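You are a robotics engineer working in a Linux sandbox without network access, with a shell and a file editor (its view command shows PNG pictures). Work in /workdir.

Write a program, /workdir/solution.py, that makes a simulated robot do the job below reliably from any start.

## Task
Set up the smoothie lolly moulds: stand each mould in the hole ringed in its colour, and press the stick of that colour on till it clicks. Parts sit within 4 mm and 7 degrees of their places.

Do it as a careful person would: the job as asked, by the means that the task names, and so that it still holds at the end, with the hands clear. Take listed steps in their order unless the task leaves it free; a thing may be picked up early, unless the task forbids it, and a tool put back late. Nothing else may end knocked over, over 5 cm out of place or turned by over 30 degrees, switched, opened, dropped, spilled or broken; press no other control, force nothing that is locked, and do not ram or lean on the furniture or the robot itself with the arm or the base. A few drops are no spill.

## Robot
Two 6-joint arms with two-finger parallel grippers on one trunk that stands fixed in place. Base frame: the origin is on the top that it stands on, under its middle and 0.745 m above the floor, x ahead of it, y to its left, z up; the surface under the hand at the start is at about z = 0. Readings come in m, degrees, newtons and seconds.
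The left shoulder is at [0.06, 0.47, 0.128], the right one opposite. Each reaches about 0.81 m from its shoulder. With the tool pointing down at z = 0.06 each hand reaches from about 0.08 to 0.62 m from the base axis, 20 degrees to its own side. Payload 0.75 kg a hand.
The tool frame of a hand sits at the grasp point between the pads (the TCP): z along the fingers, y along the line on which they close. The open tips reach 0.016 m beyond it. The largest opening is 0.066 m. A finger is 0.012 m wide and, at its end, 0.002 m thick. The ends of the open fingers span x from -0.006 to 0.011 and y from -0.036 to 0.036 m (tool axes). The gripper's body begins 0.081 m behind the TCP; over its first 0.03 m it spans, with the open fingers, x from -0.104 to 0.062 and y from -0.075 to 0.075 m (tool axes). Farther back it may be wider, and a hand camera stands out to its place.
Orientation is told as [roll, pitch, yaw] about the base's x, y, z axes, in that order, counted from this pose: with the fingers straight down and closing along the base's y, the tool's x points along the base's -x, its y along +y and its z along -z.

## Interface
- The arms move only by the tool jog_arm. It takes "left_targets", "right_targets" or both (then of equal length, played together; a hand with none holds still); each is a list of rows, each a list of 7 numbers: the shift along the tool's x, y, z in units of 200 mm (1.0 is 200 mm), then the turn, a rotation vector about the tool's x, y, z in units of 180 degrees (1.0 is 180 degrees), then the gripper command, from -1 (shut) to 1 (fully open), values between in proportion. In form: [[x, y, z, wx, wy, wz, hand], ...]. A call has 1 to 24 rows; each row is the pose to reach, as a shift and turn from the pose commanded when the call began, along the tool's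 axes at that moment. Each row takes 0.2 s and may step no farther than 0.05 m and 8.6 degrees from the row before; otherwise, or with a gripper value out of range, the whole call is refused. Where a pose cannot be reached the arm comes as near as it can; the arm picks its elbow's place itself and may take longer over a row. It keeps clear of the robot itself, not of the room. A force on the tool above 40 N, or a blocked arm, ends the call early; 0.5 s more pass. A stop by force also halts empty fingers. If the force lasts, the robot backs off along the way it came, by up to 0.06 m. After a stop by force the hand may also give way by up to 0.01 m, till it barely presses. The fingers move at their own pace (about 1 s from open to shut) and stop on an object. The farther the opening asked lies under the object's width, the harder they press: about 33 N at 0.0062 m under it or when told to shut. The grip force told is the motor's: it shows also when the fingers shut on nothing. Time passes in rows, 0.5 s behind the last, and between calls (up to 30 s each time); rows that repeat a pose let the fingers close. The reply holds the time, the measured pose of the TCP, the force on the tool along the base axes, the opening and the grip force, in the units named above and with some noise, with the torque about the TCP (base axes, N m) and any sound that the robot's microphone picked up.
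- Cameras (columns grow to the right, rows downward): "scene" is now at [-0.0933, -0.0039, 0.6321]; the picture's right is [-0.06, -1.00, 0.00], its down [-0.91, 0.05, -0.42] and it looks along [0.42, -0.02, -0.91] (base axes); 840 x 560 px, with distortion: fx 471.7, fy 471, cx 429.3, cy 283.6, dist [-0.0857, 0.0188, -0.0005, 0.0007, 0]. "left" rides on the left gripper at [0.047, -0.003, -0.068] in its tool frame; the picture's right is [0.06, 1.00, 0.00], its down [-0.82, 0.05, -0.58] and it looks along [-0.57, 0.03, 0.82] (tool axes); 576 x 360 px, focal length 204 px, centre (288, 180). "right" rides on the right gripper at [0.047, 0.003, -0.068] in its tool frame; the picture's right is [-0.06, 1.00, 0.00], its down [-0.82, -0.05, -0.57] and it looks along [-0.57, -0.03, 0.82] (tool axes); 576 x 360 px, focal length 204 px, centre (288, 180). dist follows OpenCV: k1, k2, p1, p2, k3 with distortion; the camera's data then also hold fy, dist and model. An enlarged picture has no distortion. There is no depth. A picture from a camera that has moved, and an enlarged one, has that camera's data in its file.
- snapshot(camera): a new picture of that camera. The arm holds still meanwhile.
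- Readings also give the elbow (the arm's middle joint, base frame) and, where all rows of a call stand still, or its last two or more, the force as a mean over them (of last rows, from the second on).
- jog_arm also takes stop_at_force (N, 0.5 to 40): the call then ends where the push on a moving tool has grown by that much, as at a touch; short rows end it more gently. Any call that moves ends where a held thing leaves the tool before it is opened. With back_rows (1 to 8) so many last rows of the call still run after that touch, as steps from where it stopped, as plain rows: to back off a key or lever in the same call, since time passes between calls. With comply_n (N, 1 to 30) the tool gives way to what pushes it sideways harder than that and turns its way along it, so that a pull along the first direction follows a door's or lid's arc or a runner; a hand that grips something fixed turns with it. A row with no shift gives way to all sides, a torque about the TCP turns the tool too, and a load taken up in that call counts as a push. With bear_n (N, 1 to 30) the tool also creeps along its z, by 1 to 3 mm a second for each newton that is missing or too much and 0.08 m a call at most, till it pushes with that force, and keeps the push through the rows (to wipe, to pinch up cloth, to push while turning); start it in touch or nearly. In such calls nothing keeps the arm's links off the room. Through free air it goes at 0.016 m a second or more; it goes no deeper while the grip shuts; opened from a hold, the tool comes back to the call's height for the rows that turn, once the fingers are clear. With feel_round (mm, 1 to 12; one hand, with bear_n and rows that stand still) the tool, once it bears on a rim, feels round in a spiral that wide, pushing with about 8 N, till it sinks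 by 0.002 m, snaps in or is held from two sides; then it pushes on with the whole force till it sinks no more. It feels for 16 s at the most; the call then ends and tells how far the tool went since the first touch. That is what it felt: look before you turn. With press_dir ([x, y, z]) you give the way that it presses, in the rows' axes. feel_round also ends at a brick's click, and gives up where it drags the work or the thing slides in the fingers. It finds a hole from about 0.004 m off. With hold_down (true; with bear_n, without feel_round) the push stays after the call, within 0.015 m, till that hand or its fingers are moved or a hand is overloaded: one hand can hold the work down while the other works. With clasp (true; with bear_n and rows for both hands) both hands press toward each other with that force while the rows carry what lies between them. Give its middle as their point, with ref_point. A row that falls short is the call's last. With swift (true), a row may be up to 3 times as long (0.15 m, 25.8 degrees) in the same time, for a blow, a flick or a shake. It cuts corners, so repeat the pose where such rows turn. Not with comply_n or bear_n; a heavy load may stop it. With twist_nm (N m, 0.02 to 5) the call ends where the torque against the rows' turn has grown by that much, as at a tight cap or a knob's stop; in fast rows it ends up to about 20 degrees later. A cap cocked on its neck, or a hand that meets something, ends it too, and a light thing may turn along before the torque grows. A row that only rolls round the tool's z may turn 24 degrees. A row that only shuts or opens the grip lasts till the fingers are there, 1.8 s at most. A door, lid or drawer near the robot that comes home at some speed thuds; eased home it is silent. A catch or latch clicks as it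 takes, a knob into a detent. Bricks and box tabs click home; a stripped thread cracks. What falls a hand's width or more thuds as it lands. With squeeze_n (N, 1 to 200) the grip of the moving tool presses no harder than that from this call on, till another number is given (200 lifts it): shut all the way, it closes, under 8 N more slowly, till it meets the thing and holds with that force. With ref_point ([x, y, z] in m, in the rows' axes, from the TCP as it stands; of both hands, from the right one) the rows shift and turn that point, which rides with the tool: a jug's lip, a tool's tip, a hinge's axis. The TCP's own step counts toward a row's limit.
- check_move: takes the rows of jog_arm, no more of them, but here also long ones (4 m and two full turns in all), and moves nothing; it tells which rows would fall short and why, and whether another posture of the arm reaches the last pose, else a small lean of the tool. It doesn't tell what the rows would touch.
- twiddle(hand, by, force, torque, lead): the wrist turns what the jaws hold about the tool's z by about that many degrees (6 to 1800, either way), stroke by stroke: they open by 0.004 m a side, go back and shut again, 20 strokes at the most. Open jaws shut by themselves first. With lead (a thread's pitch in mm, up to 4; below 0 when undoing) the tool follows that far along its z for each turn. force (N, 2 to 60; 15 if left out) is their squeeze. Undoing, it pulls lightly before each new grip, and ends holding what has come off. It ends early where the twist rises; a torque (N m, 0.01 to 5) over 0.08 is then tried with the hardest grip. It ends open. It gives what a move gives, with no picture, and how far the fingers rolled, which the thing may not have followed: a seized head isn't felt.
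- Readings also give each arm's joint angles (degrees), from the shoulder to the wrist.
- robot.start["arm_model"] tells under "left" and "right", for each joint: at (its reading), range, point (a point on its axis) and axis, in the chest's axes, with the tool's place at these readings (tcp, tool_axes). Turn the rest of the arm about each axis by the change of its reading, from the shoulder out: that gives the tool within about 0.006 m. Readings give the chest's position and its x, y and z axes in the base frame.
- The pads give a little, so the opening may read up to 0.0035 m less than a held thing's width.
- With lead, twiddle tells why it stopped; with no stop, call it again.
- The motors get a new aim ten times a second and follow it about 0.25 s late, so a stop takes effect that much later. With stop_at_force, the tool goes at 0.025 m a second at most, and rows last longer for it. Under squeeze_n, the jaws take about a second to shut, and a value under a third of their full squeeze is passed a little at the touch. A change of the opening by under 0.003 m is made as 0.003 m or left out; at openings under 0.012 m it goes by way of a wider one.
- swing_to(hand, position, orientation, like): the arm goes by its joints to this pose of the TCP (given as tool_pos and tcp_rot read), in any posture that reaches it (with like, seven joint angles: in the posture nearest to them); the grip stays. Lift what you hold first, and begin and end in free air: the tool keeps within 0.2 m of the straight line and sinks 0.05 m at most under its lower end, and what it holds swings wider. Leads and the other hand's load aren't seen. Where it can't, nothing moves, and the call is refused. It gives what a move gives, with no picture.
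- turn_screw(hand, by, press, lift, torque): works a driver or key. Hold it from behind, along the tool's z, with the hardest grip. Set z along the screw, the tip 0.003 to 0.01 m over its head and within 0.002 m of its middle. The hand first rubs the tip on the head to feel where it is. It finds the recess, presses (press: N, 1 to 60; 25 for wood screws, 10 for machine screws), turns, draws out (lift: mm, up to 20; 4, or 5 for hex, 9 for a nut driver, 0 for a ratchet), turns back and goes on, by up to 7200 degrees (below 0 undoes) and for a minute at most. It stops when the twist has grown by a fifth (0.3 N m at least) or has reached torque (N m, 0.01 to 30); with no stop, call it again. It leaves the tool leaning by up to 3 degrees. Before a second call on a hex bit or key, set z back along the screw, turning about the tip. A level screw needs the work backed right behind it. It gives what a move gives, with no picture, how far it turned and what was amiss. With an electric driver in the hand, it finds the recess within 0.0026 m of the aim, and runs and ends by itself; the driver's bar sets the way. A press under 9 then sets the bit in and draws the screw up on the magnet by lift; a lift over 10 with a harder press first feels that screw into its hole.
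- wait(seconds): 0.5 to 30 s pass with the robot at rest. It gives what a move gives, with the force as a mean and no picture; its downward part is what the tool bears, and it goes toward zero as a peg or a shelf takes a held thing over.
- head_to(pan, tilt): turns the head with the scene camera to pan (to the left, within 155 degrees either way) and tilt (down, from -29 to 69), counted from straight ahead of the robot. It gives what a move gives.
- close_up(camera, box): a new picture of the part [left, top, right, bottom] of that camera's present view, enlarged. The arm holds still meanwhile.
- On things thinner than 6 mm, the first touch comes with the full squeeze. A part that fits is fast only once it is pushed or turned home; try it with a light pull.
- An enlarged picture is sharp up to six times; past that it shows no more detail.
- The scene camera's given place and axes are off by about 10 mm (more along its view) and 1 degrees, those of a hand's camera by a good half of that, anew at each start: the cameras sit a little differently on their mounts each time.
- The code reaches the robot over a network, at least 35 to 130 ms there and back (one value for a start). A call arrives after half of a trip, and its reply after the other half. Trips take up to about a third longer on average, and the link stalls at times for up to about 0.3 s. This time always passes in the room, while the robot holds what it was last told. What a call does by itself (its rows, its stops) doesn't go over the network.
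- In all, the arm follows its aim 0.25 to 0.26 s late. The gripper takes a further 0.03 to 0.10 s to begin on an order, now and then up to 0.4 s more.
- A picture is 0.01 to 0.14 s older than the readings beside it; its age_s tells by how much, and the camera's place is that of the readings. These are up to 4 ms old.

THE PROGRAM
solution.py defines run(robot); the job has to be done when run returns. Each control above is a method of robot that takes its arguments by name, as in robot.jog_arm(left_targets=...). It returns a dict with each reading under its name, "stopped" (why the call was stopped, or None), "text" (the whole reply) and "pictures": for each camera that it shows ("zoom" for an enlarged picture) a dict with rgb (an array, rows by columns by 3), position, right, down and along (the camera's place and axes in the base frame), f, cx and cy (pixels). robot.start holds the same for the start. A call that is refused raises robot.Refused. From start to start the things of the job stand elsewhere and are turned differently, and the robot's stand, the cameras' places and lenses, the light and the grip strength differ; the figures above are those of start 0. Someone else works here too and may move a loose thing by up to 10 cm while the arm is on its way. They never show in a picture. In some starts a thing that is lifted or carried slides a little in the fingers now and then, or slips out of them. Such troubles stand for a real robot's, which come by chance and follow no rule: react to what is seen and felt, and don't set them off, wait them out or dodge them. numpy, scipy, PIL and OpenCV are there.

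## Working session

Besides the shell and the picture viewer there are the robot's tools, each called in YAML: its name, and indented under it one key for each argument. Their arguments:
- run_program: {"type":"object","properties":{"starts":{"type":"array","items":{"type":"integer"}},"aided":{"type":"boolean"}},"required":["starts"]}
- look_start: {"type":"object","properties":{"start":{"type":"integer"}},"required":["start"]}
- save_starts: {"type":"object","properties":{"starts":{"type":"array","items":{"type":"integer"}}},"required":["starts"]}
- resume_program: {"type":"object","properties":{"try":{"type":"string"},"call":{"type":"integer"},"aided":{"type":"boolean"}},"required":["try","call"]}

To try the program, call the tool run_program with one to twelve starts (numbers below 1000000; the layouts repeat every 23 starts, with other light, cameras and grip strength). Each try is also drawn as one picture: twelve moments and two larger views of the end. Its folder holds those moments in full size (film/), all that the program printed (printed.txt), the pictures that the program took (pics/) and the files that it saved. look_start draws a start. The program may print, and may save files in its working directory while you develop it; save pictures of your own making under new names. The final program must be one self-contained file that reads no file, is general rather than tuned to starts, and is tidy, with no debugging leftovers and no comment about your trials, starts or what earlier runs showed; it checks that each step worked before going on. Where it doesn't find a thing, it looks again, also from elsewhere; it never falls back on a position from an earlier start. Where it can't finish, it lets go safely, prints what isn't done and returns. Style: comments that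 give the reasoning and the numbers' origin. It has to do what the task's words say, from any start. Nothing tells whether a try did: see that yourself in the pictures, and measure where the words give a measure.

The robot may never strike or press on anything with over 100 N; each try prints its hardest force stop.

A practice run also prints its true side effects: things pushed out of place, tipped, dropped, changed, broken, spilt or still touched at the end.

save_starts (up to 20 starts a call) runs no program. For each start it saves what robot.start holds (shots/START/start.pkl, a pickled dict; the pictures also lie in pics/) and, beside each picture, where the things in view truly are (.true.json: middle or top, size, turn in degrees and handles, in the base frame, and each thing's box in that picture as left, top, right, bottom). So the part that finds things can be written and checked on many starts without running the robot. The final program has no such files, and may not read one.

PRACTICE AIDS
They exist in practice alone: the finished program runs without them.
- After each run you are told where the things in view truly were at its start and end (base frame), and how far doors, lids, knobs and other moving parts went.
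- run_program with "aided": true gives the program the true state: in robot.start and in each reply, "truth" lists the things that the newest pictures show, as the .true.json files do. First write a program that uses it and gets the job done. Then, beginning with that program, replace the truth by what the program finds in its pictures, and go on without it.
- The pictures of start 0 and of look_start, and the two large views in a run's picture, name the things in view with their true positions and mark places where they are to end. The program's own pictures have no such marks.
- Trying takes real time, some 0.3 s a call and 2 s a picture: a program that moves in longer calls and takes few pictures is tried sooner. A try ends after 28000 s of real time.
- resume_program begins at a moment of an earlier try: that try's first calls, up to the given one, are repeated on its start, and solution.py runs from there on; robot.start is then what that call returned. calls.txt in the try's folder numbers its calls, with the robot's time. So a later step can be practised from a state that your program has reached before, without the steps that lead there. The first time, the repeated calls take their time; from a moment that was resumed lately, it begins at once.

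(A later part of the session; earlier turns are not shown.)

```bash
cd /workdir; cat src/g_plan.py; cat src/e_arm.py
```

```text
# --------------------------------------------------------------------------
# Choosing grasps and routes that reach, and that touch nothing.
# --------------------------------------------------------------------------

PAD = np.array([0.0026, 0.0, 0.0])  # the middle of the pads lies beside the TCP
TAKING_GAP, LEAVING_GAP = 0.018, 0.010  # how much wider than a part the fingers open
LAST_RESORT = 10  # the cost of a pose with no margin; an easy pose costs 0, an awkward one about 3
PICK_RISE = 0.07  # high enough for a look at the part, and to draw a stick's blade from its socket


def raised(pose, height):
    return shifted(pose, UP * height)


def hand_spheres(opening):
    """The hand as spheres (x, y, z, radius) in the tool's frame, from the robot's description.

    The radii are the room that is asked for: little at the fingers, more at the body.
    """
    spheres = []
    for back in np.linspace(0, 0.096, 17):
        xs = max(-0.004 - 0.36 * back, -0.03), 0.009 + 0.2 * back
        ys = opening / 2, opening / 2 + 0.002 + 0.42 * back
        spheres += [(x, side * y, 0.0163 - back, 0.002) for x in (xs[0], sum(xs) / 2, xs[1]) for y in ys for side in (-1, 1)]
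    boxes = (((-0.038, -0.078, -0.115), (0.038, 0.078, -0.081), 0.007),  # the fingers' rail
             ((-0.108, -0.035, -0.160), (-0.040, 0.035, -0.085), 0.007),  # the bracket on its back
             ((0.038, -0.014, -0.105), (0.062, 0.014, -0.059), 0.005))  # the camera
    for low, high, radius in boxes:
        axes = [np.linspace(a, b, int((b - a) / 0.019) + 2) for a, b in zip(low, high)]
        spheres += [point + (radius,) for point in itertools.product(*axes) if np.isin(point, low + high).any()]
    return np.array(spheres + [(0, 0, z, 0.045) for z in (-0.14, -0.17, -0.2)])


class Planner:
    """Plans for one arm among the things of the scene."""

    def __init__(self, arm, scene):
        self.arm, self.scene = arm, scene
        self.hands = {}

    def clearance(self, joints, opening, but=(), load=None):
        """The least room round the hand, the forearm and a load (its points in the tool's frame), up to 0.03."""
        opening = round(opening, 3)
        if opening not in self.hands:
            self.hands[opening] = hand_spheres(opening)
        hand = self.hands[opening] if load is None else np.vstack([self.hands[opening], np.c_[load, np.zeros(len(load))]])
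        pose, points, _ = self.arm.chain.forward(joints + self.arm.zeros)
        forearm = apply(self.arm.foot, np.linspace(points[4], points[2], 8))
        centres = np.vstack([apply(self.arm.foot @ pose @ self.arm.tip, hand[:, :3]), forearm])
        radii = np.r_[hand[:, 3], [0.045] * len(forearm)]
        distance = room(centres, self.scene.solids(but) + self.scene.robot_parts, 0.03 + radii)
        return min((np.minimum(distance, centres[:, 2]) - radii).min(), 0.03)

    def strain(self, joints):
        """What a posture costs: a stretched elbow or wrist aims poorly, and a joint near its end has no reserve.

        The last degrees of each range are kept for the corrections that a close look will ask for.
        """
        kept = np.array([2.5, 2, 9, 2, 4, 4])
        reserve = np.minimum(joints - self.arm.limits[:, 0], self.arm.limits[:, 1] - joints) - kept
        return ((np.clip(1 - reserve / [5, 15, 30, 15, 25, 20], 0, 1) ** 2).sum() * 2.5
                + LAST_RESORT * max((-reserve / kept).max(), 0))

    def near_foot(self, joints):
        """Here the robot keeps more room to itself than its shape suggests, so it has to be asked."""
        points = apply(self.arm.chain.pose(joints), [[0, 0, 0], [0, 0, -0.1]]) - self.arm.shoulder
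        return points[0, 2] < 0.1 and np.hypot(points[:, 0], points[:, 1]).min() < 0.225

    def column(self, pose, rise, opening, but):
        """The cost of going straight down to a pose from that far above it; infinite if it cannot be done."""
        postures = [self.arm.solve(raised(pose, height)) for height in np.linspace(rise, 0, 4)]
        if any(joints is None for joints in postures) or np.abs(np.diff(postures, axis=0)).max() > 25:
            return math.inf
        least = 0.03
        for joints in postures[::-1]:
            least = min(least, self.clearance(joints, opening, but))
            if least < -0.0015:
                return math.inf
        if self.near_foot(postures[-1]):
            nearer = self.arm.solve(shifted(pose, 0.006 * unit(self.arm.shoulder * [1, 1, 0] - pose[:3, 3]) - 0.003 * UP))
            if nearer is None or not self.arm.permits([*np.linspace(self.arm.joints, postures[0], 19)[1:], *postures, nearer]):
                return math.inf
        return max(map(self.strain, postures)) + 3 * (max(0.008 - least, 0) / 0.008) ** 2 + LAST_RESORT * max(-least / 0.0015, 0)

    def route(self, goal):
        """Joint postures from here to the goal that keep 15 mm from everything, by way of higher poses if need be."""
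        arm, start = self.arm, self.arm.joints
        load = None if arm.held is None else apply(arm.hold, np.vstack(arm.held.pieces)[::4])

        def room_at(joints):
            if tuple(joints) not in rooms:
                rooms[tuple(joints)] = self.clearance(joints, max(arm.opening, arm.aim_opening), (arm.held,), load)
            return rooms[tuple(joints)]

        def detours(joints):
            pose = arm.pose_at(joints)
            inward = unit((arm.shoulder - pose[:3, 3]) * [1, 1, 0])
            options = [arm.solve(shifted(pose, UP * rise + inward * pull))
                       for rise in (0, 0.03, 0.06, 0.1, 0.15) for pull in (0, 0.06, 0.14) if rise or pull]
            return [joints] + [option for option in options if option is not None and abs(option[5] - joints[5]) < 90]

        def leg(a, b):
            far = np.linalg.norm(arm.pose_at(a)[:3, 3] - arm.pose_at(b)[:3, 3])
            count = int(max(far / 0.022, np.abs(b - a).max() / 4, np.abs(b - a)[[0, 3, 5]].sum() / 7)) + 1
            return [] if a is b else list(np.linspace(a, b, count + 1)[1:])

        def free(a, b):
            if (id(a), id(b)) not in checked:
                checked[id(a), id(b)] = all(step_free(*step) for step in zip([a] + leg(a, b), leg(a, b)))
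            return checked[id(a), id(b)]

        def step_free(a, b):
            """A step is as long as a handle is wide, so near a thing the postures within it count too."""
            if min(room_at(a), room_at(b)) >= 0.028:
                return True
            return all(room_at(joints) >= wanted(joints) for joints in np.linspace(b, a, 4, endpoint=False))

        def wanted(joints):
            """Near its two ends the route may be as tight as they are."""
            place = arm.pose_at(joints)[:3, 3]
            return min([0.015] + [tight - 0.002 + 0.1 * np.linalg.norm(place - end) for end, tight in ends])

        rooms, checked = {}, {}
        ends = [(arm.pose_at(joints)[:3, 3], room_at(joints)) for joints in (start, goal)]
        pairs = itertools.product(detours(start), detours(goal))
        for a, b in sorted(pairs, key=lambda p: sum(np.linalg.norm(d) for d in (p[0] - start, p[1] - p[0], goal - p[1]))):
            if free(start, a) and free(b, goal) and free(a, b):
                path = leg(start, a) + leg(a, b) + leg(b, goal)
                if not any(map(self.near_foot, path)) or arm.permits(path):
                    return path
        raise Setback(f"the {arm.side} arm finds no free route")

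    def travel(self, pose):
        goal = self.arm.solve(pose)
        if goal is None:
            raise Setback(f"the {self.arm.side} arm cannot reach that far")
        self.arm.follow(self.route(goal))

    def best_pose(self, poses, rise, opening, but):
        """Of (extra cost, pose) pairs, the cheapest to go down to, with its whole cost."""
        best = (math.inf, None)
        for extra, pose in sorted(poses, key=lambda entry: entry[0]):
            if extra >= best[0]:
                break
            best = min(best, (extra + self.column(pose, rise, opening, but), pose), key=lambda entry: entry[0])
        return best

    def twist(self, pose):
        """A small cost for a hand that is turned far from the line of its arm."""
        joints = self.arm.solve(pose)
        return math.inf if joints is None else (joints[5] / 120) ** 2 + (joints[3] / 60) ** 2 + min(self.strain(joints), 5) / 2

    def view_poses(self, count):
        """Poses, as different as can be, from which the hand's camera sees all the rings."""
        arm, stand = self.arm, self.scene.stand
        holes = apply(stand.pose, HOLES)
        steps = np.linspace(-0.18, 0.18, 7)
        options = []
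        for heading, lean, x, y, z in itertools.product(range(0, 360, 40), (0, 25), steps, steps, (0.2, 0.26)):
            pose = frame(aimed(heading, lean), stand.pose[:3, 3] * [1, 1, 0] + [x, y, z])
            arm.lens.pose = pose @ arm.mount
            spots = arm.lens.project(holes) / [arm.lens.width, arm.lens.height]
            # The fingers cover the picture's lower part; from over 0.3 m the rings are too thin.
            if (spots > 0.15).all() and (spots < (0.85, 0.62)).all() and np.linalg.norm(arm.lens.pose[:3, 3] - stand.pose[:3, 3]) < 0.31:
                joints = arm.solve(pose)
                if joints is not None and self.strain(joints) < 1 and abs(joints[5]) < 130:
                    options.append(joints)
        chosen, weights = [], np.array([2, 1.5, 1.5, 1.5, 1.5, 0.5])
        while options and len(chosen) < count:
            gaps = [min(np.linalg.norm((joints - other) * weights) for other in chosen) if chosen
                    else -np.linalg.norm(joints[3:] - arm.joints[3:]) for joints in options]
            joints = options.pop(int(np.argmax(gaps)))
            if self.clearance(joints, FULL_OPENING) > 0.028:
                chosen.append(joints)
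        return chosen[:1] + sorted(chosen[1:], key=lambda joints: joints[5])


class Grasp:
    """A family of holds on a part for one arm. Its cost is a lower bound until it has been checked."""

    def __init__(self, planner, part, number, width, family):
        self.planner, self.part, self.width = planner, part, width
        self.name = planner, number
        # A grasp that has failed on this part gives way to the next best.
        self.unchecked = [(extra + planner.twist(pose) + 1.5 * part.failures[self.name], pose) for extra, pose in family]
        self.cost, self.pose = min(self.unchecked, key=lambda entry: entry[0])

    def check(self):
        """Picks the family's best pose that the hand can go down to, and gives its cost."""
        if self.unchecked:
            self.cost, self.pose = self.planner.best_pose(self.unchecked, PICK_RISE, self.width + TAKING_GAP, (self.part,))
            self.unchecked = None
        return self.cost


def rim_pinch(stick, roll, side):
    """Where a fallen stick's handle is boxed in, its tray still stands out. The tips stop 2 mm short of the plug."""
    axis = stick.pose[:3, 2]
    out = turn(axis * math.radians(roll)) @ unit(UP - axis * axis[2])
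    rot = np.c_[side * np.cross(out, axis), side * axis, -out]
    return frame(rot, apply(stick.pose, [0, 0, TRAY_HEIGHT / 2]) + out * (PLUG_RADIUS + 0.002 + 0.016) - rot @ PAD)


def grasp_families(part):
    """Ways to take a part: its width there, and (cost, tool pose) pairs that hold it alike but for its spin."""

    def pose(along, heading, lean, back=0.0):
        rot = aimed(heading, lean)
        return frame(rot, apply(part.pose, [0, 0, along]) - rot @ (PAD + [0, 0, back]))

    best, width, _ = part.grips[0]
    tilt = tilt_of(part.pose)
    if tilt > 15:
        # Leaning towards the part's lower end shares the quarter turn between taking and
        # setting down. The part is taken with the very tips, to spare the table.
        towards = heading_of(part.pose, 2) + 180
        families = [(width, [(cost, pose(along, towards + flip, lean * sign, 0.005 if width > 2 * NECK_RADIUS else 0.009))])
                    for along, width, cost in part.grips for lean in (35, 45, 25, 55, 12, 0, -15, -30)
                    for flip, sign in ((0, 1), (180, -1))
                    if part.kind == "mould" or tilt - lean < 103]  # else the fingers would meet the tray
        if part.kind == "stick" and 45 < tilt < 155:
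            families += [(TRAY_HEIGHT, [(4, rim_pinch(part, roll, side))]) for roll in (0, 25, -25, 50, -50) for side in (1, -1)]
        return families
    leans = (0, 12, 24, 36, 45)
    if part.kind == "mould":
        return [(width, [((lean / 25) ** 2, pose(best, heading, lean)) for heading in range(0, 360, 15)]) for lean in leans]
    broad = heading_of(part.pose) + 90
    return [(2 * half, [((lean / 25) ** 2 + narrow, pose(best, broad + spin + flip, lean)) for flip in (0, 180)])
            for narrow, spin, half in zip((0, 3), (0, 90), HANDLE_HALF) for lean in leans]


def grasps(planners, part):
    """The grasps that are within an arm's reach, the most promising first."""
    found = [Grasp(planner, part, number, *family) for number, family in enumerate(grasp_families(part)) for planner in planners]
    return sorted((grasp for grasp in found if grasp.cost < math.inf), key=lambda grasp: grasp.cost)


class Goal:
    """A place for a part: its pose there, how far above that it is free, and what it goes into."""

    def __init__(self, part, pose, rise, into=None):
        self.part, self.pose, self.rise, self.into = part, pose, rise, into
        self.costs = {}

    def distance(self, pose):
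        """How far off the place is; one where the part would lie counts as farther."""
        return np.linalg.norm(self.pose[:3, 3] - pose[:3, 3]) + 0.2 * (tilt_of(self.pose) > 45)

    def is_free(self, scene):
        """Whether no other part is in the way down to it."""
        points = apply(self.pose, np.vstack(self.part.pieces)[::4] * [0.9, 0.9, 1])
        points = np.vstack([points + UP * height for height in np.arange(0, self.rise, 0.01)])
        return room(points, [part for part in scene.parts() if part not in (self.part, self.into)]).min() > 0

    def release(self, planner, width, hold):
        """The cost and the tool's pose for the best of the spins that leave the part looking the same."""
        spins = range(0, 360, 360 if tilt_of(self.pose) > 45 else 15 if self.part.kind == "mould" else 180)
        poses = [self.pose @ frame(yawed(spin)) @ inverse(hold) for spin in spins]
        return planner.best_pose([(planner.twist(pose), pose) for pose in poses], self.rise, width + LEAVING_GAP, (self.part,))

    def best_carry(self, options, bound=math.inf):
        """The cost of the cheapest carry to this place and its grasp, if that is under the bound."""
        best = None
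        for grasp in options:
            if grasp.cost < bound:
                # Setting down depends on the hold alone, not on where the part was taken.
                hold = inverse(grasp.pose) @ self.part.pose
                key = grasp.planner, grasp.width, *np.round(np.r_[hold[:3, 2] * 30, hold[:3, 3] * 500])
< truncated lines 271-284 >
...H + 0.012, mould)


def spare_goals(scene, part):
    """Places where a part can wait for a new grasp: free sockets for a stick, free ground for a mould."""
    if part.kind == "stick":
        goals = [Goal(part, frame(scene.board.pose[:3, :3] @ yawed(yaw), socket), BLADE_DEPTH + 0.012)
                 for yaw in (0, 90, 30, -30, 60, -60) for socket in scene.sockets]
        goals = [goal for goal in goals if goal.is_free(scene)]
    else:
        goals = [Goal(part, frame(None, point + UP * MOULD_LENGTH), 0.03) for point in scene.free_ground(part, 0.025)]
    if tilt_of(part.pose) > 45:
        # What lies may be laid down again, turned so that an arm can stand it up.
        tilt, height = min(part.rests, key=lambda rest: abs(rest[0] - tilt_of(part.pose)))
        level = yawed(-heading_of(part.pose, 2)) @ part.pose[:3, :3]
        level = swing(level[:, 2], turn([0, math.radians(tilt), 0])[:, 2]) @ level
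        size = (part.bounds[1, 2] - part.bounds[0, 2]) / 2 + 0.007
        for point, heading in itertools.product(list(scene.free_ground(part, size))[::2], range(0, 360, 45)):
            rot = yawed(heading) @ level
            goals.append(Goal(part, frame(rot, point + UP * height - rot @ part.bounds.mean(axis=0) * [1, 1, 0]), 0.03))
    return goals


# --------------------------------------------------------------------------
# Moving an arm whose joints stick and whose readings are off.
# --------------------------------------------------------------------------

POINTING_DOWN = np.diag([-1.0, 1.0, -1.0])
FULL_OPENING = 0.066
SHUT = 0.0


class Setback(Exception):
    """A step did not go as planned; the job goes on from a fresh look."""


def aimed(heading, lean=0.0):
    """A tool that points down, camera behind, leaning its fingers forward along the heading."""
    return yawed(heading) @ turn([0, -math.radians(lean), 0]) @ POINTING_DOWN


def small_motion(values):
    """A pose from three degrees and three millimetres."""
    return frame(turn(np.radians(values[:3])), np.asarray(values[3:]) / 1000)


class Link:
    """The robot, and its newest readings."""

    def __init__(self, robot):
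        self.robot, self.reading = robot, robot.start
        self.heard = set()

    def call(self, name, **arguments):
        try:
            reply = getattr(self.robot, name)(**arguments)
        except self.robot.Refused as refusal:
            raise Setback(f"{name} was refused: {refusal}")
        if "left_tool_pos" in reply:
            self.reading = reply
        self.heard.update(re.findall("[a-z]+", str(reply.get("heard", ""))))
        return reply

    def picture(self, camera, box=None):
        if box is None:
            return View(self.call("snapshot", camera=camera)["pictures"][camera])
        return View(self.call("close_up", camera=camera, box=[int(v) for v in box])["pictures"]["zoom"])


class Arm:
    """One arm. Poses given to it and told by it are true ones, once it is calibrated."""

    def __init__(self, link, side):
        start = link.robot.start
        self.link, self.side = link, side
        self.chain = Chain(start["arm_model"][side], frame(np.array(start["chest axes"]).T, start["chest position"]))
        self.shoulder = self.chain.points[1]
        self.limits = self.chain.limits + [1.5, -1.5]
        self.limits[0] = -63.5, 75.3  # check_move: beyond -65 and 76 degrees the waist meets the arm's foot
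        self.limits[[2, 4], 0] = 17, 8  # a straight elbow or wrist cannot steer
        self.lens = View(start["pictures"][side])
        self.told_mount = inverse(self.told_pose()) @ self.lens.told
        self.mount = self.told_mount
        self.set_errors(np.zeros(18))
        self.lag = np.zeros(6)  # how far each joint's aim lies beyond the joint
        self.aim_opening = self.opening
        self.calibrated = False
        self.held = self.hold = self.held_width = None  # the part in the fingers, its pose in the tool's frame

    def set_errors(self, errors):
        """Six joint zeros, then how the arm's foot and how its hand sit off their told places."""
        self.errors, self.zeros = errors, errors[:6]
        self.foot = frame(None, self.shoulder) @ small_motion(errors[6:12]) @ frame(None, -self.shoulder)
        self.tip = small_motion(errors[12:])

    def told_pose(self):
        reading = self.link.reading
        rot = Rotation.from_euler("xyz", reading[self.side + "_tcp_rot"], degrees=True).as_matrix()
        return frame(rot @ POINTING_DOWN, reading[self.side + "_tool_pos"])

    @property
    def joints(self):
        """The joint readings, refined by the tool's pose, which is told more finely."""
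        told = np.array(self.link.reading[self.side + "_joint angles"])[self.chain.used]
        fine = self.chain.solve(self.told_pose())
        return fine if fine is not None and np.abs(fine - told).max() < 1.0 else told

    @property
    def opening(self):
        return self.link.reading[self.side + "_width"]

    @property
    def pose(self):
        return self.pose_at(self.joints)

    def pose_at(self, joints):
        return self.foot @ self.chain.pose(joints + self.zeros) @ self.tip

    def solve(self, pose):
        """Joints for a pose, well inside their ranges, elbow and wrist not stretched; or None."""
        joints = self.chain.solve(inverse(self.foot) @ pose @ inverse(self.tip))
        if joints is None:
            return None
        joints = joints - self.zeros
        return joints if (joints > self.limits[:, 0]).all() and (joints < self.limits[:, 1]).all() else None

    def permits(self, path):
        """Whether the robot's own guard against self-collision lets the arm through these postures."""
        base, rows, before = inverse(self.told_pose()), [], np.zeros(3)
        for index in np.unique(np.linspace(0, len(path) - 1, 24).astype(int)):
            step = base @ self.chain.pose(path[index])
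            spin = turn_vector(step[:3, :3])
            # Past half a turn, the rotation vector has to go on the way it began.
            before = min((spin, spin - 2 * math.pi * unit(spin)), key=lambda vector: np.linalg.norm(vector - before))
            rows.append(np.r_[step[:3, 3] / 0.2, before / math.pi, 1].tolist())
        return "fall short" not in self.link.call("check_move", **{self.side + "_targets": rows})["text"]

    def seen_from(self, view, pose):
        """Puts a picture's camera where it is with the hand at that pose, and masks the fingers."""
        view.pose, view.blinds, view.gap = pose @ self.mount, [], (pose, self.opening / 2)
        for body in Fingers(self.opening).bodies:
            pixels = view.project(apply(pose, body))
            view.blinds.append(pixels[hull_of(pixels)])
        return view

    def look(self, box=None):
        """A picture from the hand; the thing that it holds is put where the hand is."""
        view = self.seen_from(self.link.picture(self.side, box), self.pose)
        if self.held:
            self.held.pose = self.pose @ self.hold
        return view

    def find_mount(self, views):
        """The fingers' outline in the hand's pictures shows where the camera sits on the hand.

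        It may be off by 8 mm along its view and by half that across; the search goes four times as far.
        """
        for view in views:
            view.pose, view.blinds = self.told_mount, []
        fingers, fits = Fingers(self.opening), []
        for view in views[:3]:
            tries = [slide_onto(view, fingers, frame(None, self.told_mount[:3, 2] * depth), (), 0.016)
                     for depth in np.linspace(-0.032, 0.032, 17)]
            for start, _ in sorted(tries, key=lambda attempt: -attempt[1])[:3]:
                fits.append(fit(views, fingers, np.eye(4), (0.5, 0.5, 0.008, 0.008), start=start, reach=0.005))
        best = max(fits, key=lambda found: found.quality)
        if best.good(0.7):
            self.mount = inverse(best.pose) @ self.told_mount
        return best.good(0.7)

    def slack(self, joints):
        """How far each joint's aim must lead before friction lets go, in degrees.

        Four fifths of what slow back-and-forth moves measure, so that corrections
        never overshoot. The shoulder's friction grows with the arm's reach.
        """
        wrist = self.chain.forward(joints)[1][4] - self.shoulder
        return np.array([0.10, 0.1 + 1.3 * math.hypot(wrist[0], wrist[1]), 0.28, 0.08, 0.13, 0.08])

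    def jog(self, poses, base, **options):
        """One call: told poses as rows that count from the pose now commanded."""
        grip = float(np.clip(2 * self.aim_opening / FULL_OPENING - 1, -1, 1))
        steps = [inverse(base) @ pose for pose in poses]
        rows = [np.r_[step[:3, 3] / 0.2, turn_vector(step[:3, :3]) / math.pi, grip].tolist() for step in steps]
        return self.link.call("jog_arm", **{self.side + "_targets": rows}, **options)

    def follow(self, path, tolerance=0.035):
        """Goes through a list of joint postures, leading each moving joint by its friction.

        A tool that ends farther than the tolerance from its aim has met something.
        """
        for first in range(0, len(path), 22):
            start, lead = self.joints, self.lag
            before, aims = start, []
            for joints in path[first:first + 22]:
                change = joints - before
                lead = np.where(np.abs(change) > 0.02, np.sign(change) * self.slack(joints), lead)
                aims.append(joints + lead)
                before = joints
            poses = [self.chain.pose(aim) for aim in aims]
            reply = self.jog(poses + poses[-1:], self.chain.pose(start + self.lag))
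            now = self.joints
            slack = self.slack(now)
            pulled = (now - start) * np.sign(lead) > 0.15
            self.lag = np.where(pulled, lead, np.clip(aims[-1] - now, -slack, slack))
            if reply["stopped"]:
                self.lag = np.zeros(6)
                raise Setback(f"the {self.side} arm was stopped: {reply['stopped']}")
            if np.linalg.norm(self.chain.pose(now)[:3, 3] - self.chain.pose(before)[:3, 3]) > tolerance:
                self.lag = aims[-1] - now
                raise Setback(f"the {self.side} arm fell short of its aim")

    def line(self, start, joints, end, step):
        """Joint postures along a straight line between two poses, or None."""
        shift, spin = end[:3, 3] - start[:3, 3], turn_vector(end[:3, :3] @ start[:3, :3].T)
        count = int(max(np.linalg.norm(shift) / step, math.degrees(np.linalg.norm(spin)) / 5)) + 1
        path = []
        for share in np.arange(1, count + 1) / count:
            after = self.solve(frame(turn(spin * share) @ start[:3, :3], start[:3, 3] + shift * share))
            if after is None or np.abs(after - joints).max() > 30:
                return None
            path.append(after)
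            joints = after
        return path

    def glide(self, pose, step, tolerance=0.035):
        path = self.line(self.pose, self.joints, pose, step)
        if path is None:
            raise Setback(f"the {self.side} arm cannot reach that way")
        self.follow(path, tolerance)

    def settle(self, pose, point=(0, 0, 0), level=0.0006, height=0.0015, rounds=5):
        """Creeps up on a pose till the given point of the tool is that near its place."""
        for _ in range(rounds):
            joints, now = self.joints, self.pose
            miss = apply(pose, point) - apply(now, point)
            spin = turn_vector(pose[:3, :3] @ now[:3, :3].T)
            if math.hypot(miss[0], miss[1]) < level and abs(miss[2]) < height and np.linalg.norm(spin) < 0.02:
                break
            _, points, axes = self.chain.forward(joints)
            weights = 1 / np.r_[level, level, height, 0.015, 0.015, 0.015]
            jacobian = np.r_[np.cross(axes, apply(now, point) - points).T, axes.T] * math.radians(1) * weights[:, None]
            wanted = np.r_[miss, spin] * weights
            # A joint that has to turn back through its friction lands less surely, so it is
            # left out of a small correction if the others can make up for it.
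            step = np.linalg.solve(jacobian.T @ jacobian + 0.05 * np.eye(6), jacobian.T @ wanted)
            cost = 0.3 + 8 * np.abs(np.sign(step) * self.slack(joints) - self.lag) ** 2 / (0.05 + step ** 2)
            if np.linalg.norm(miss) < 0.005:
                step = np.linalg.solve(jacobian.T @ jacobian + np.diag(cost), jacobian.T @ wanted)
            step[np.abs(step) < 0.03] = 0
            count = int(max(np.linalg.norm(miss) / 0.015, np.abs(step).max() / 3)) + 1
            self.follow([joints + step * (i + 1) / count for i in range(count)])

    def grip(self, opening, rows=3, **options):
        self.aim_opening = opening
        return self.jog([np.eye(4)] * rows, np.eye(4), **options)

    def has_lost(self):
        """Whether the fingers have closed so far that they hold nothing. Of a thin rim only a picture can tell."""
        return self.opening < 0.4 * self.held_width - 0.002

    def bear(self, force, rows=8, over=None, **options):
        """Pushes straight down with that force, steering back over a pose if one is given. The push stays."""
        now = self.pose
        step = np.eye(4) if over is None else inverse(now) @ shifted(over, UP * (now[2, 3] - over[2, 3]))
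        shares = np.minimum(np.arange(1, rows + 1) / 4, 1)
        poses = [frame(turn(turn_vector(step[:3, :3]) * share), step[:3, 3] * share) for share in shares]
        down = self.told_pose()[:3, :3].T @ -UP
        self.jog(poses, np.eye(4), bear_n=force, press_dir=down.tolist(), **options)

    def ease_off(self):
        """Takes a push back to the least there is, which leaves each joint leading by its friction."""
        self.bear(1, 12)
        lower = self.chain.solve(shifted(self.told_pose(), -0.002 * UP))
        self.lag = np.zeros(6) if lower is None else np.clip((lower - self.joints) / 0.1, -1, 1) * self.slack(lower)

    def calibrate(self, sightings):
        """Fits the errors to (joints, true camera pose, information about it, its centre) sightings.

        Priors: joint zeros 3 degrees (the readings are off by 2 to 6), the foot as
        much as the scene camera that fixed the world's frame, the hand very little.
        """
        spread = np.r_[[3.0] * 6, [0.7] * 3, [8.0] * 3, [0.4] * 3, [1.0] * 3]

        def misses(errors):
            self.set_errors(errors)
            parts = [errors / spread]
            for joints, camera, weight, centre in sightings:
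                off = self.pose_at(joints) @ self.mount @ inverse(camera)
                parts.append(weight @ np.r_[turn_vector(off[:3, :3]), apply(off, centre) - centre])
            return np.concatenate(parts)

        result = least_squares(misses, self.errors, loss="soft_l1", f_scale=2.0, x_scale=spread)
        return np.abs(misses(result.x)[18:]).reshape(-1, 6).max(axis=1)
```

```bash
cd /workdir; sed -n 262,290p src/g_plan.py; cat src/h_job.py
```

```text
    def best_carry(self, options, bound=math.inf):
        """The cost of the cheapest carry to this place and its grasp, if that is under the bound."""
        best = None
        for grasp in options:
            if grasp.cost < bound:
                # Setting down depends on the hold alone, not on where the part was taken.
                hold = inverse(grasp.pose) @ self.part.pose
                key = grasp.planner, grasp.width, *np.round(np.r_[hold[:3, 2] * 30, hold[:3, 3] * 500])
                if key not in self.costs:
                    self.costs[key] = self.release(grasp.planner, grasp.width, hold)[0]
                if grasp.cost + self.costs[key] < bound and grasp.check() + self.costs[key] < bound:
                    bound, best = grasp.cost + self.costs[key], grasp
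        return bound if best else math.inf, best


def seat(scene, part):
    """Where a part belongs: a mould on the stand's floor, a stick on its mould, facing the front."""
    stand, mould = scene.stand, scene.moulds[part.colour]
    mouth = raised(stand.pose @ frame(None, stand.holes[part.colour]), STAND_FLOOR + MOULD_LENGTH - STAND_TOP)
    if part.kind != "stick":
        return Goal(part, mouth, STAND_TOP - STAND_FLOOR + 0.012, stand)
    return Goal(part, frame(mouth[:3, :3], mould.pose[:3, 3]), BLADE_DEPTH + 0.012, mould)


def spare_goals(scene, part):
    """Places where a part can wait for a new grasp: free sockets for a stick, free ground for a mould."""
    if part.kind == "stick":
        goals = [Goal(part, frame(scene.board.pose[:3, :3] @ yawed(yaw), socket), BLADE_DEPTH + 0.012)


# --------------------------------------------------------------------------
# Taking a part and setting it down, with a look before every close move.
# --------------------------------------------------------------------------

PUSHES = range(6, 31, 4)  # push fits go home under 6 to 30 N


class Handler(Planner):
    """The steps of the job for one arm. Each raises a Setback if its check fails."""

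    def __init__(self, arm, scene):
        super().__init__(arm, scene)
        self.origin = None  # where the held part was taken

    def park(self):
        """Out of the head's view of the work, and out of the other arm's way."""
        arm = self.arm
        pose = frame(aimed(0), (0.30, math.copysign(0.50, arm.shoulder[1]), 0.27))
        if np.linalg.norm(arm.pose[:3, 3] - pose[:3, 3]) > 0.03:
            if self.scene.stand is None:
                arm.glide(pose, 0.025)
            else:
                self.travel(pose)

    def calibrate(self):
        """Looks at the rings from several postures, to learn how far the arm's readings are off."""
        arm, stand = self.arm, self.scene.stand
        arm.aim_opening = FULL_OPENING
        arm.set_errors(np.zeros(18))
        views, sightings = [], []
        for joints in self.view_poses(7):
            arm.follow(self.route(joints))
            views.append(arm.look())
            if len(views) == 1:
                arm.find_mount(views)
            view, screens = arm.seen_from(views[-1], arm.pose), self.scene.screens(stand)
            start = slide_onto(view, stand, stand.pose, (), 0.05)[0]
            rough = fit([view], stand, stand.pose, (6, 6, 0.03, 0.03), start=start, reach=0.016)
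            view.pose = stand.pose @ inverse(rough.pose) @ view.pose
            if rough.good(0.3):
                stand.read_colours(view, stand.pose)
            found = fit([view], stand, stand.pose, (6, 6, 0.03, 0.03), screens, reach=0.004)
            dbg("sight", arm.side, rough, found)
            if found.good(0.6, 50):
                # The joints' play adds about 0.1 degrees and 0.4 mm to what the picture leaves open.
                doubt = np.linalg.inv(found.information) + np.diag([math.radians(0.1) ** 2] * 3 + [0.0004 ** 2] * 3)
                camera = stand.pose @ inverse(found.pose) @ view.pose
                sightings.append((arm.joints, camera, np.linalg.inv(np.linalg.cholesky(doubt)), stand.pose[:3, 3]))
                arm.calibrate(sightings)
        if not arm.find_mount(views) or len(sightings) < 4:
            raise Setback(f"the {arm.side} hand's camera did not see enough")
        misses = arm.calibrate(sightings)
        dbg("calibrated", arm.side, misses, arm.errors, (arm.mount - arm.told_mount)[:3, 3] * 1000)
        if np.median(misses) > 3:
            raise Setback(f"the {arm.side} hand's pictures do not agree")

    def search(self):
        """Looks down from the hand, here and there, for the parts that the head does not see."""
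        arm, scene = self.arm, self.scene
        side = math.copysign(1, arm.shoulder[1])
        for x, y, heading in ((0.25, 0.1, -60), (0.1, 0.15, -90), (0.38, 0.25, -20), (0.38, 0.55, 20), (0.15, 0.72, 70)):
            joints = arm.solve(frame(aimed(side * heading, 20), (x, side * y, 0.26)))
            if scene.missing() and joints is not None and self.clearance(joints, FULL_OPENING) > 0.025:
                arm.aim_opening = FULL_OPENING
                arm.follow(self.route(joints))
                scene.locate_missing(Camera(arm.look))

    def spot(self, part, lean=1.0):
        """Finds a resting part in a picture from the hand, near where it is expected."""
        view, screens = self.arm.look(), self.scene.screens(part)
        starts = part.pose, slide_onto(view, part, part.pose, screens, 0.012)[0]
        found = max((fit([view], part, part.pose, (lean, 12, 0.008, 0.002), screens, start) for start in starts),
                    key=lambda found: found.quality)
        dbg("spot", part, found)
        part.doubted = not found.good(0.5, 30) and not found.good(0.85, 15)  # a leaning hand sees just its near end
        if part.doubted:
            raise Setback(f"the {part} is not where it was expected")
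        part.pose = found.pose

    def check_hold(self, view):
        """Measures how the part sits in the fingers. They leave it free to slide and to swing between the pads."""
        arm, part, tool = self.arm, self.arm.held, self.arm.pose
        if arm.has_lost():
            raise Setback(f"the {part} slipped out of the fingers")
        shape, screens = Pinched(part, arm.hold), self.scene.screens(part)
        best = fit([view], shape, tool @ arm.hold, (1.5, 1, 0.003, 0.003), screens, reach=0.005)
        if not best.good(0.85):
            moved = []
            for degrees, slide in itertools.product((0, 8, -8, 18, -18, 30, -30, 45, -45), (0, -0.006, 0.006, 0.012)):
                swung = tool @ frame(None, PAD) @ frame(turn([0, math.radians(degrees), 0])) @ frame(None, -PAD) @ arm.hold
                moved.append(fit([view], shape, raised(swung, slide), (4, 2, 0.005, 0.005), screens, reach=0.005))
            # The hold that was known is given up only for one that fits clearly better.
            other = max(moved, key=lambda found: found.quality)
            best = other if other.quality > best.quality + 0.15 else best
        dbg("hold", part, best, inverse(tool) @ best.pose)
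        if not best.good(0.4):  # a stick loses up to half its outline against a mould of the same colour
            raise Setback(f"the {part} does not sit right in the fingers")
        arm.hold, part.pose = inverse(tool) @ best.pose, best.pose

    def closed_on(self, part):
        """The hold that the shut fingers give: they centre the part, and square a handle to their pads."""
        arm = self.arm
        hold = inverse(arm.pose) @ part.pose
        axis, origin = hold[:3, 2], hold[:3, 3]
        if part.kind != "mould" and arm.held_width > TRAY_HEIGHT:
            face = hold[:3, int(arm.opening > sum(HANDLE_HALF) - 0.0015)]
            spin = (angle_about(axis, face, np.array([0.0, 1.0, 0.0])) + 90) % 180 - 90
            hold = hold @ frame(yawed(spin))
        nearest = origin + axis * ((PAD - origin) @ axis)
        return shifted(hold, [0, -nearest[1], 0])

    def rise(self, height):
        """Straight up by that much, or as far as the arm reaches. A move after a push may end low and is repeated."""
        arm = self.arm
        top = raised(arm.pose, height)
        for _ in range(2):
            for short in np.arange(0, top[2, 3] - arm.pose[2, 3] - 0.006, 0.01):
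                path = arm.line(arm.pose, arm.joints, raised(top, -short), 0.01)
                if path and min(self.clearance(joints, arm.opening, self.scene.parts()) for joints in path[-3:]) > -0.002:
                    arm.follow(path)
                    break

    def take(self, part, grasp):
        arm, hold = self.arm, inverse(grasp.pose) @ part.pose
        arm.aim_opening = grasp.width + TAKING_GAP
        self.travel(raised(grasp.pose, PICK_RISE))
        self.spot(part)
        arm.glide(raised(part.pose @ inverse(hold), PICK_RISE / 2), 0.01)
        self.spot(part)
        pose = part.pose @ inverse(hold)
        arm.settle(raised(pose, PICK_RISE / 2), level=0.0012, height=0.01)
        arm.glide(pose, 0.01, tolerance=0.008)
        arm.settle(pose, level=0.0012, height=0.0012)
        dbg("at grasp", (pose - arm.pose)[:3, 3] * 1000)
        # A mould's thin collar is spared; anywhere else the full grip is needed to keep a part from swinging.
        arm.grip(SHUT, squeeze_n=20 if grasp.width > 2 * NECK_RADIUS else 200)
        dbg("gripped", arm.opening, arm.link.reading[arm.side + "_finger_force"])
        # The pads give, and a mould's collar does too: the opening reads up to 5 mm less than the width.
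        arm.held_width = grasp.width
        if not -0.009 < arm.opening - grasp.width < 0.005 or arm.has_lost():
            arm.grip(grasp.width + TAKING_GAP)
            raise Setback(f"the fingers missed the {part}")
        self.origin = Goal(part, part.pose, PICK_RISE)
        arm.held, arm.hold = part, self.closed_on(part)
        self.rise(PICK_RISE)
        self.check_hold(arm.look())

    def aim(self, goal, planned):
        """The tool's pose, near the planned one, that puts the held part at its goal.

        Both are measured in one picture, so that the errors of arm and camera cancel.
        """
        arm, view, target, place = self.arm, self.arm.look(), goal.into, goal.pose[:3, 3]
        self.check_hold(view)
        if target is not None:
            found = fit([view], target, target.pose, (0.5, 0.5, 0.003, 0.002), self.scene.screens(target), reach=0.005)
            dbg("goal", target, found)
            if found.good(0.45, 20):
                place = apply(found.pose @ inverse(target.pose), place)
            elif found.sought >= 40:
                raise Setback(f"the place for the {goal.part} is not as expected")
        would_be = planned @ arm.hold
        return frame(swing(would_be[:3, 2], goal.pose[:3, 2]) @ would_be[:3, :3], place) @ inverse(arm.hold)

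    def put(self, goal):
        arm, part = self.arm, goal.part
        pose = goal.release(self, arm.held_width, arm.hold)[1]
        if pose is None:
            raise Setback(f"the {part} cannot be set down there as it sits in the fingers")
        self.travel(raised(pose, goal.rise))
        pose = self.aim(goal, pose)
        arm.settle(raised(pose, goal.rise - 0.004), apply(arm.hold, [0, 0, part.bounds[0, 2]]), 0.001, 0.003)
        dbg("over goal", (raised(pose, goal.rise - 0.004) - arm.pose)[:3, 3] * 1000)
        if isinstance(goal.into, Mould):
            self.press(goal, pose)
            part = arm.held = self.scene.join(goal.into, part)
        else:
            self.lower(goal, pose)
        self.let_go()
        # It may have slid in the fingers since the last look, but it has come to rest on its goal all the same.
        part.pose = frame(swing(part.pose[:3, 2], goal.pose[:3, 2]) @ part.pose[:3, :3], goal.pose[:3, 3])
        self.spot(part, lean=3.0)

    def lower(self, goal, pose):
        """Down to 1 mm over the goal: the last look comes when the part's end is already in its hole."""
        arm, part = self.arm, goal.part
        if goal.into is not None:
            arm.glide(raised(pose, 0.02), 0.008, tolerance=0.008)
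            pose = self.aim(goal, pose)
            if part.pose[2, 3] > goal.pose[2, 3] + 0.03:
                raise Setback(f"the {part} caught on the edge of its hole")
            arm.settle(raised(pose, 0.02), apply(arm.hold, [0, 0, -0.06]), 0.0007, 0.003)
        arm.glide(raised(pose, 0.002), 0.006, tolerance=0.008)
        arm.settle(raised(pose, 0.001), apply(arm.hold, part.middle), 0.001, 0.001, 3)
        dbg("set down", (raised(pose, 0.001) - arm.pose)[:3, 3] * 1000)

    def press(self, goal, pose):
        """Brings the plug to the mouth and bears down till it snaps; if it does not, lifts it and aims anew."""
        arm = self.arm
        arm.link.heard.clear()
        for feel in ({}, {}, {"feel_round": 3}):
            arm.glide(raised(pose, 0.035), 0.008, tolerance=0.008)
            pose = self.aim(goal, pose)
            arm.settle(raised(pose, PLUG_DEPTH + 0.004), arm.hold[:3, 3], 0.0005, 0.0015)
            arm.glide(raised(pose, 0.004), 0.002)
            dbg("entered", (arm.pose - pose)[:3, 3] * 1000)
            arm.bear(PUSHES[0], **feel)
            dbg("pressed", PUSHES[0], (arm.pose - pose)[:3, 3] * 1000, arm.link.heard)
            # More force is tried only on a plug that is in the mouth.
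            # The soft wrist gives way sideways and would tilt the mould, so each push steers back.
            for force in PUSHES[1:]:
                if "snap" not in arm.link.heard and arm.pose[2, 3] - pose[2, 3] < PLUG_DEPTH - 0.002:
                    arm.bear(force, over=pose)
                    dbg("pressed", force, (arm.pose - pose)[:3, 3] * 1000, arm.link.heard)
            arm.ease_off()
            if "snap" in arm.link.heard:
                return
        raise Setback(f"the {goal.part} did not click")

    def let_go(self):
        """Opens the fingers and lifts them well over the part before anything moves sideways."""
        arm = self.arm
        arm.held.pose = arm.pose @ arm.hold
        arm.held = None
        arm.grip(arm.held_width + LEAVING_GAP)
        self.rise(0.06)

    def back_off(self):
        """Up, till the fingers and their load are over the tallest thing."""
        arm = self.arm
        if arm.held:
            arm.link.call("wait", seconds=1)  # the time that the fingers take to shut if they are empty
            if arm.has_lost():
                arm.held.pose, arm.held = None, None
        points = np.vstack([[[0, 0, 0.016]]] + ([apply(arm.hold, np.vstack(arm.held.pieces))] if arm.held else []))
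        self.rise(STAND_FLOOR + MOULD_LENGTH + HANDLE_TOP + 0.02 - apply(arm.pose, points)[:, 2].min())

    def set_aside(self):
        """Puts the held part back where it was, or else on the nearest free spot."""
        arm, part = self.arm, self.arm.held
        self.check_hold(arm.look())
        for goal in [self.origin] + sorted(spare_goals(self.scene, part), key=lambda goal: goal.distance(arm.pose))[:150]:
            if goal.is_free(self.scene) and goal.release(self, arm.held_width, arm.hold)[0] < LAST_RESORT:
                return self.put(goal)
        raise Setback(f"there is no place to put the {part} down")

    def lay_down(self):
        """The last resort: opens the fingers with their load just over a free spot."""
        arm, part = self.arm, self.arm.held
        depth = max(arm.pose[2, 3] - apply(arm.pose @ arm.hold, np.vstack(part.pieces))[:, 2].min(), 0.02)
        for point in sorted(self.scene.free_ground(part, 0.05), key=lambda point: np.linalg.norm(point - arm.pose[:3, 3])):
            pose = frame(arm.pose[:3, :3], point + UP * (depth + 0.005))
            if self.column(pose, 0.05, arm.held_width + LEAVING_GAP, (part,)) < LAST_RESORT:
                self.travel(raised(pose, 0.05))
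                arm.glide(pose, 0.008)
                break
        self.let_go()
        part.pose = None
```

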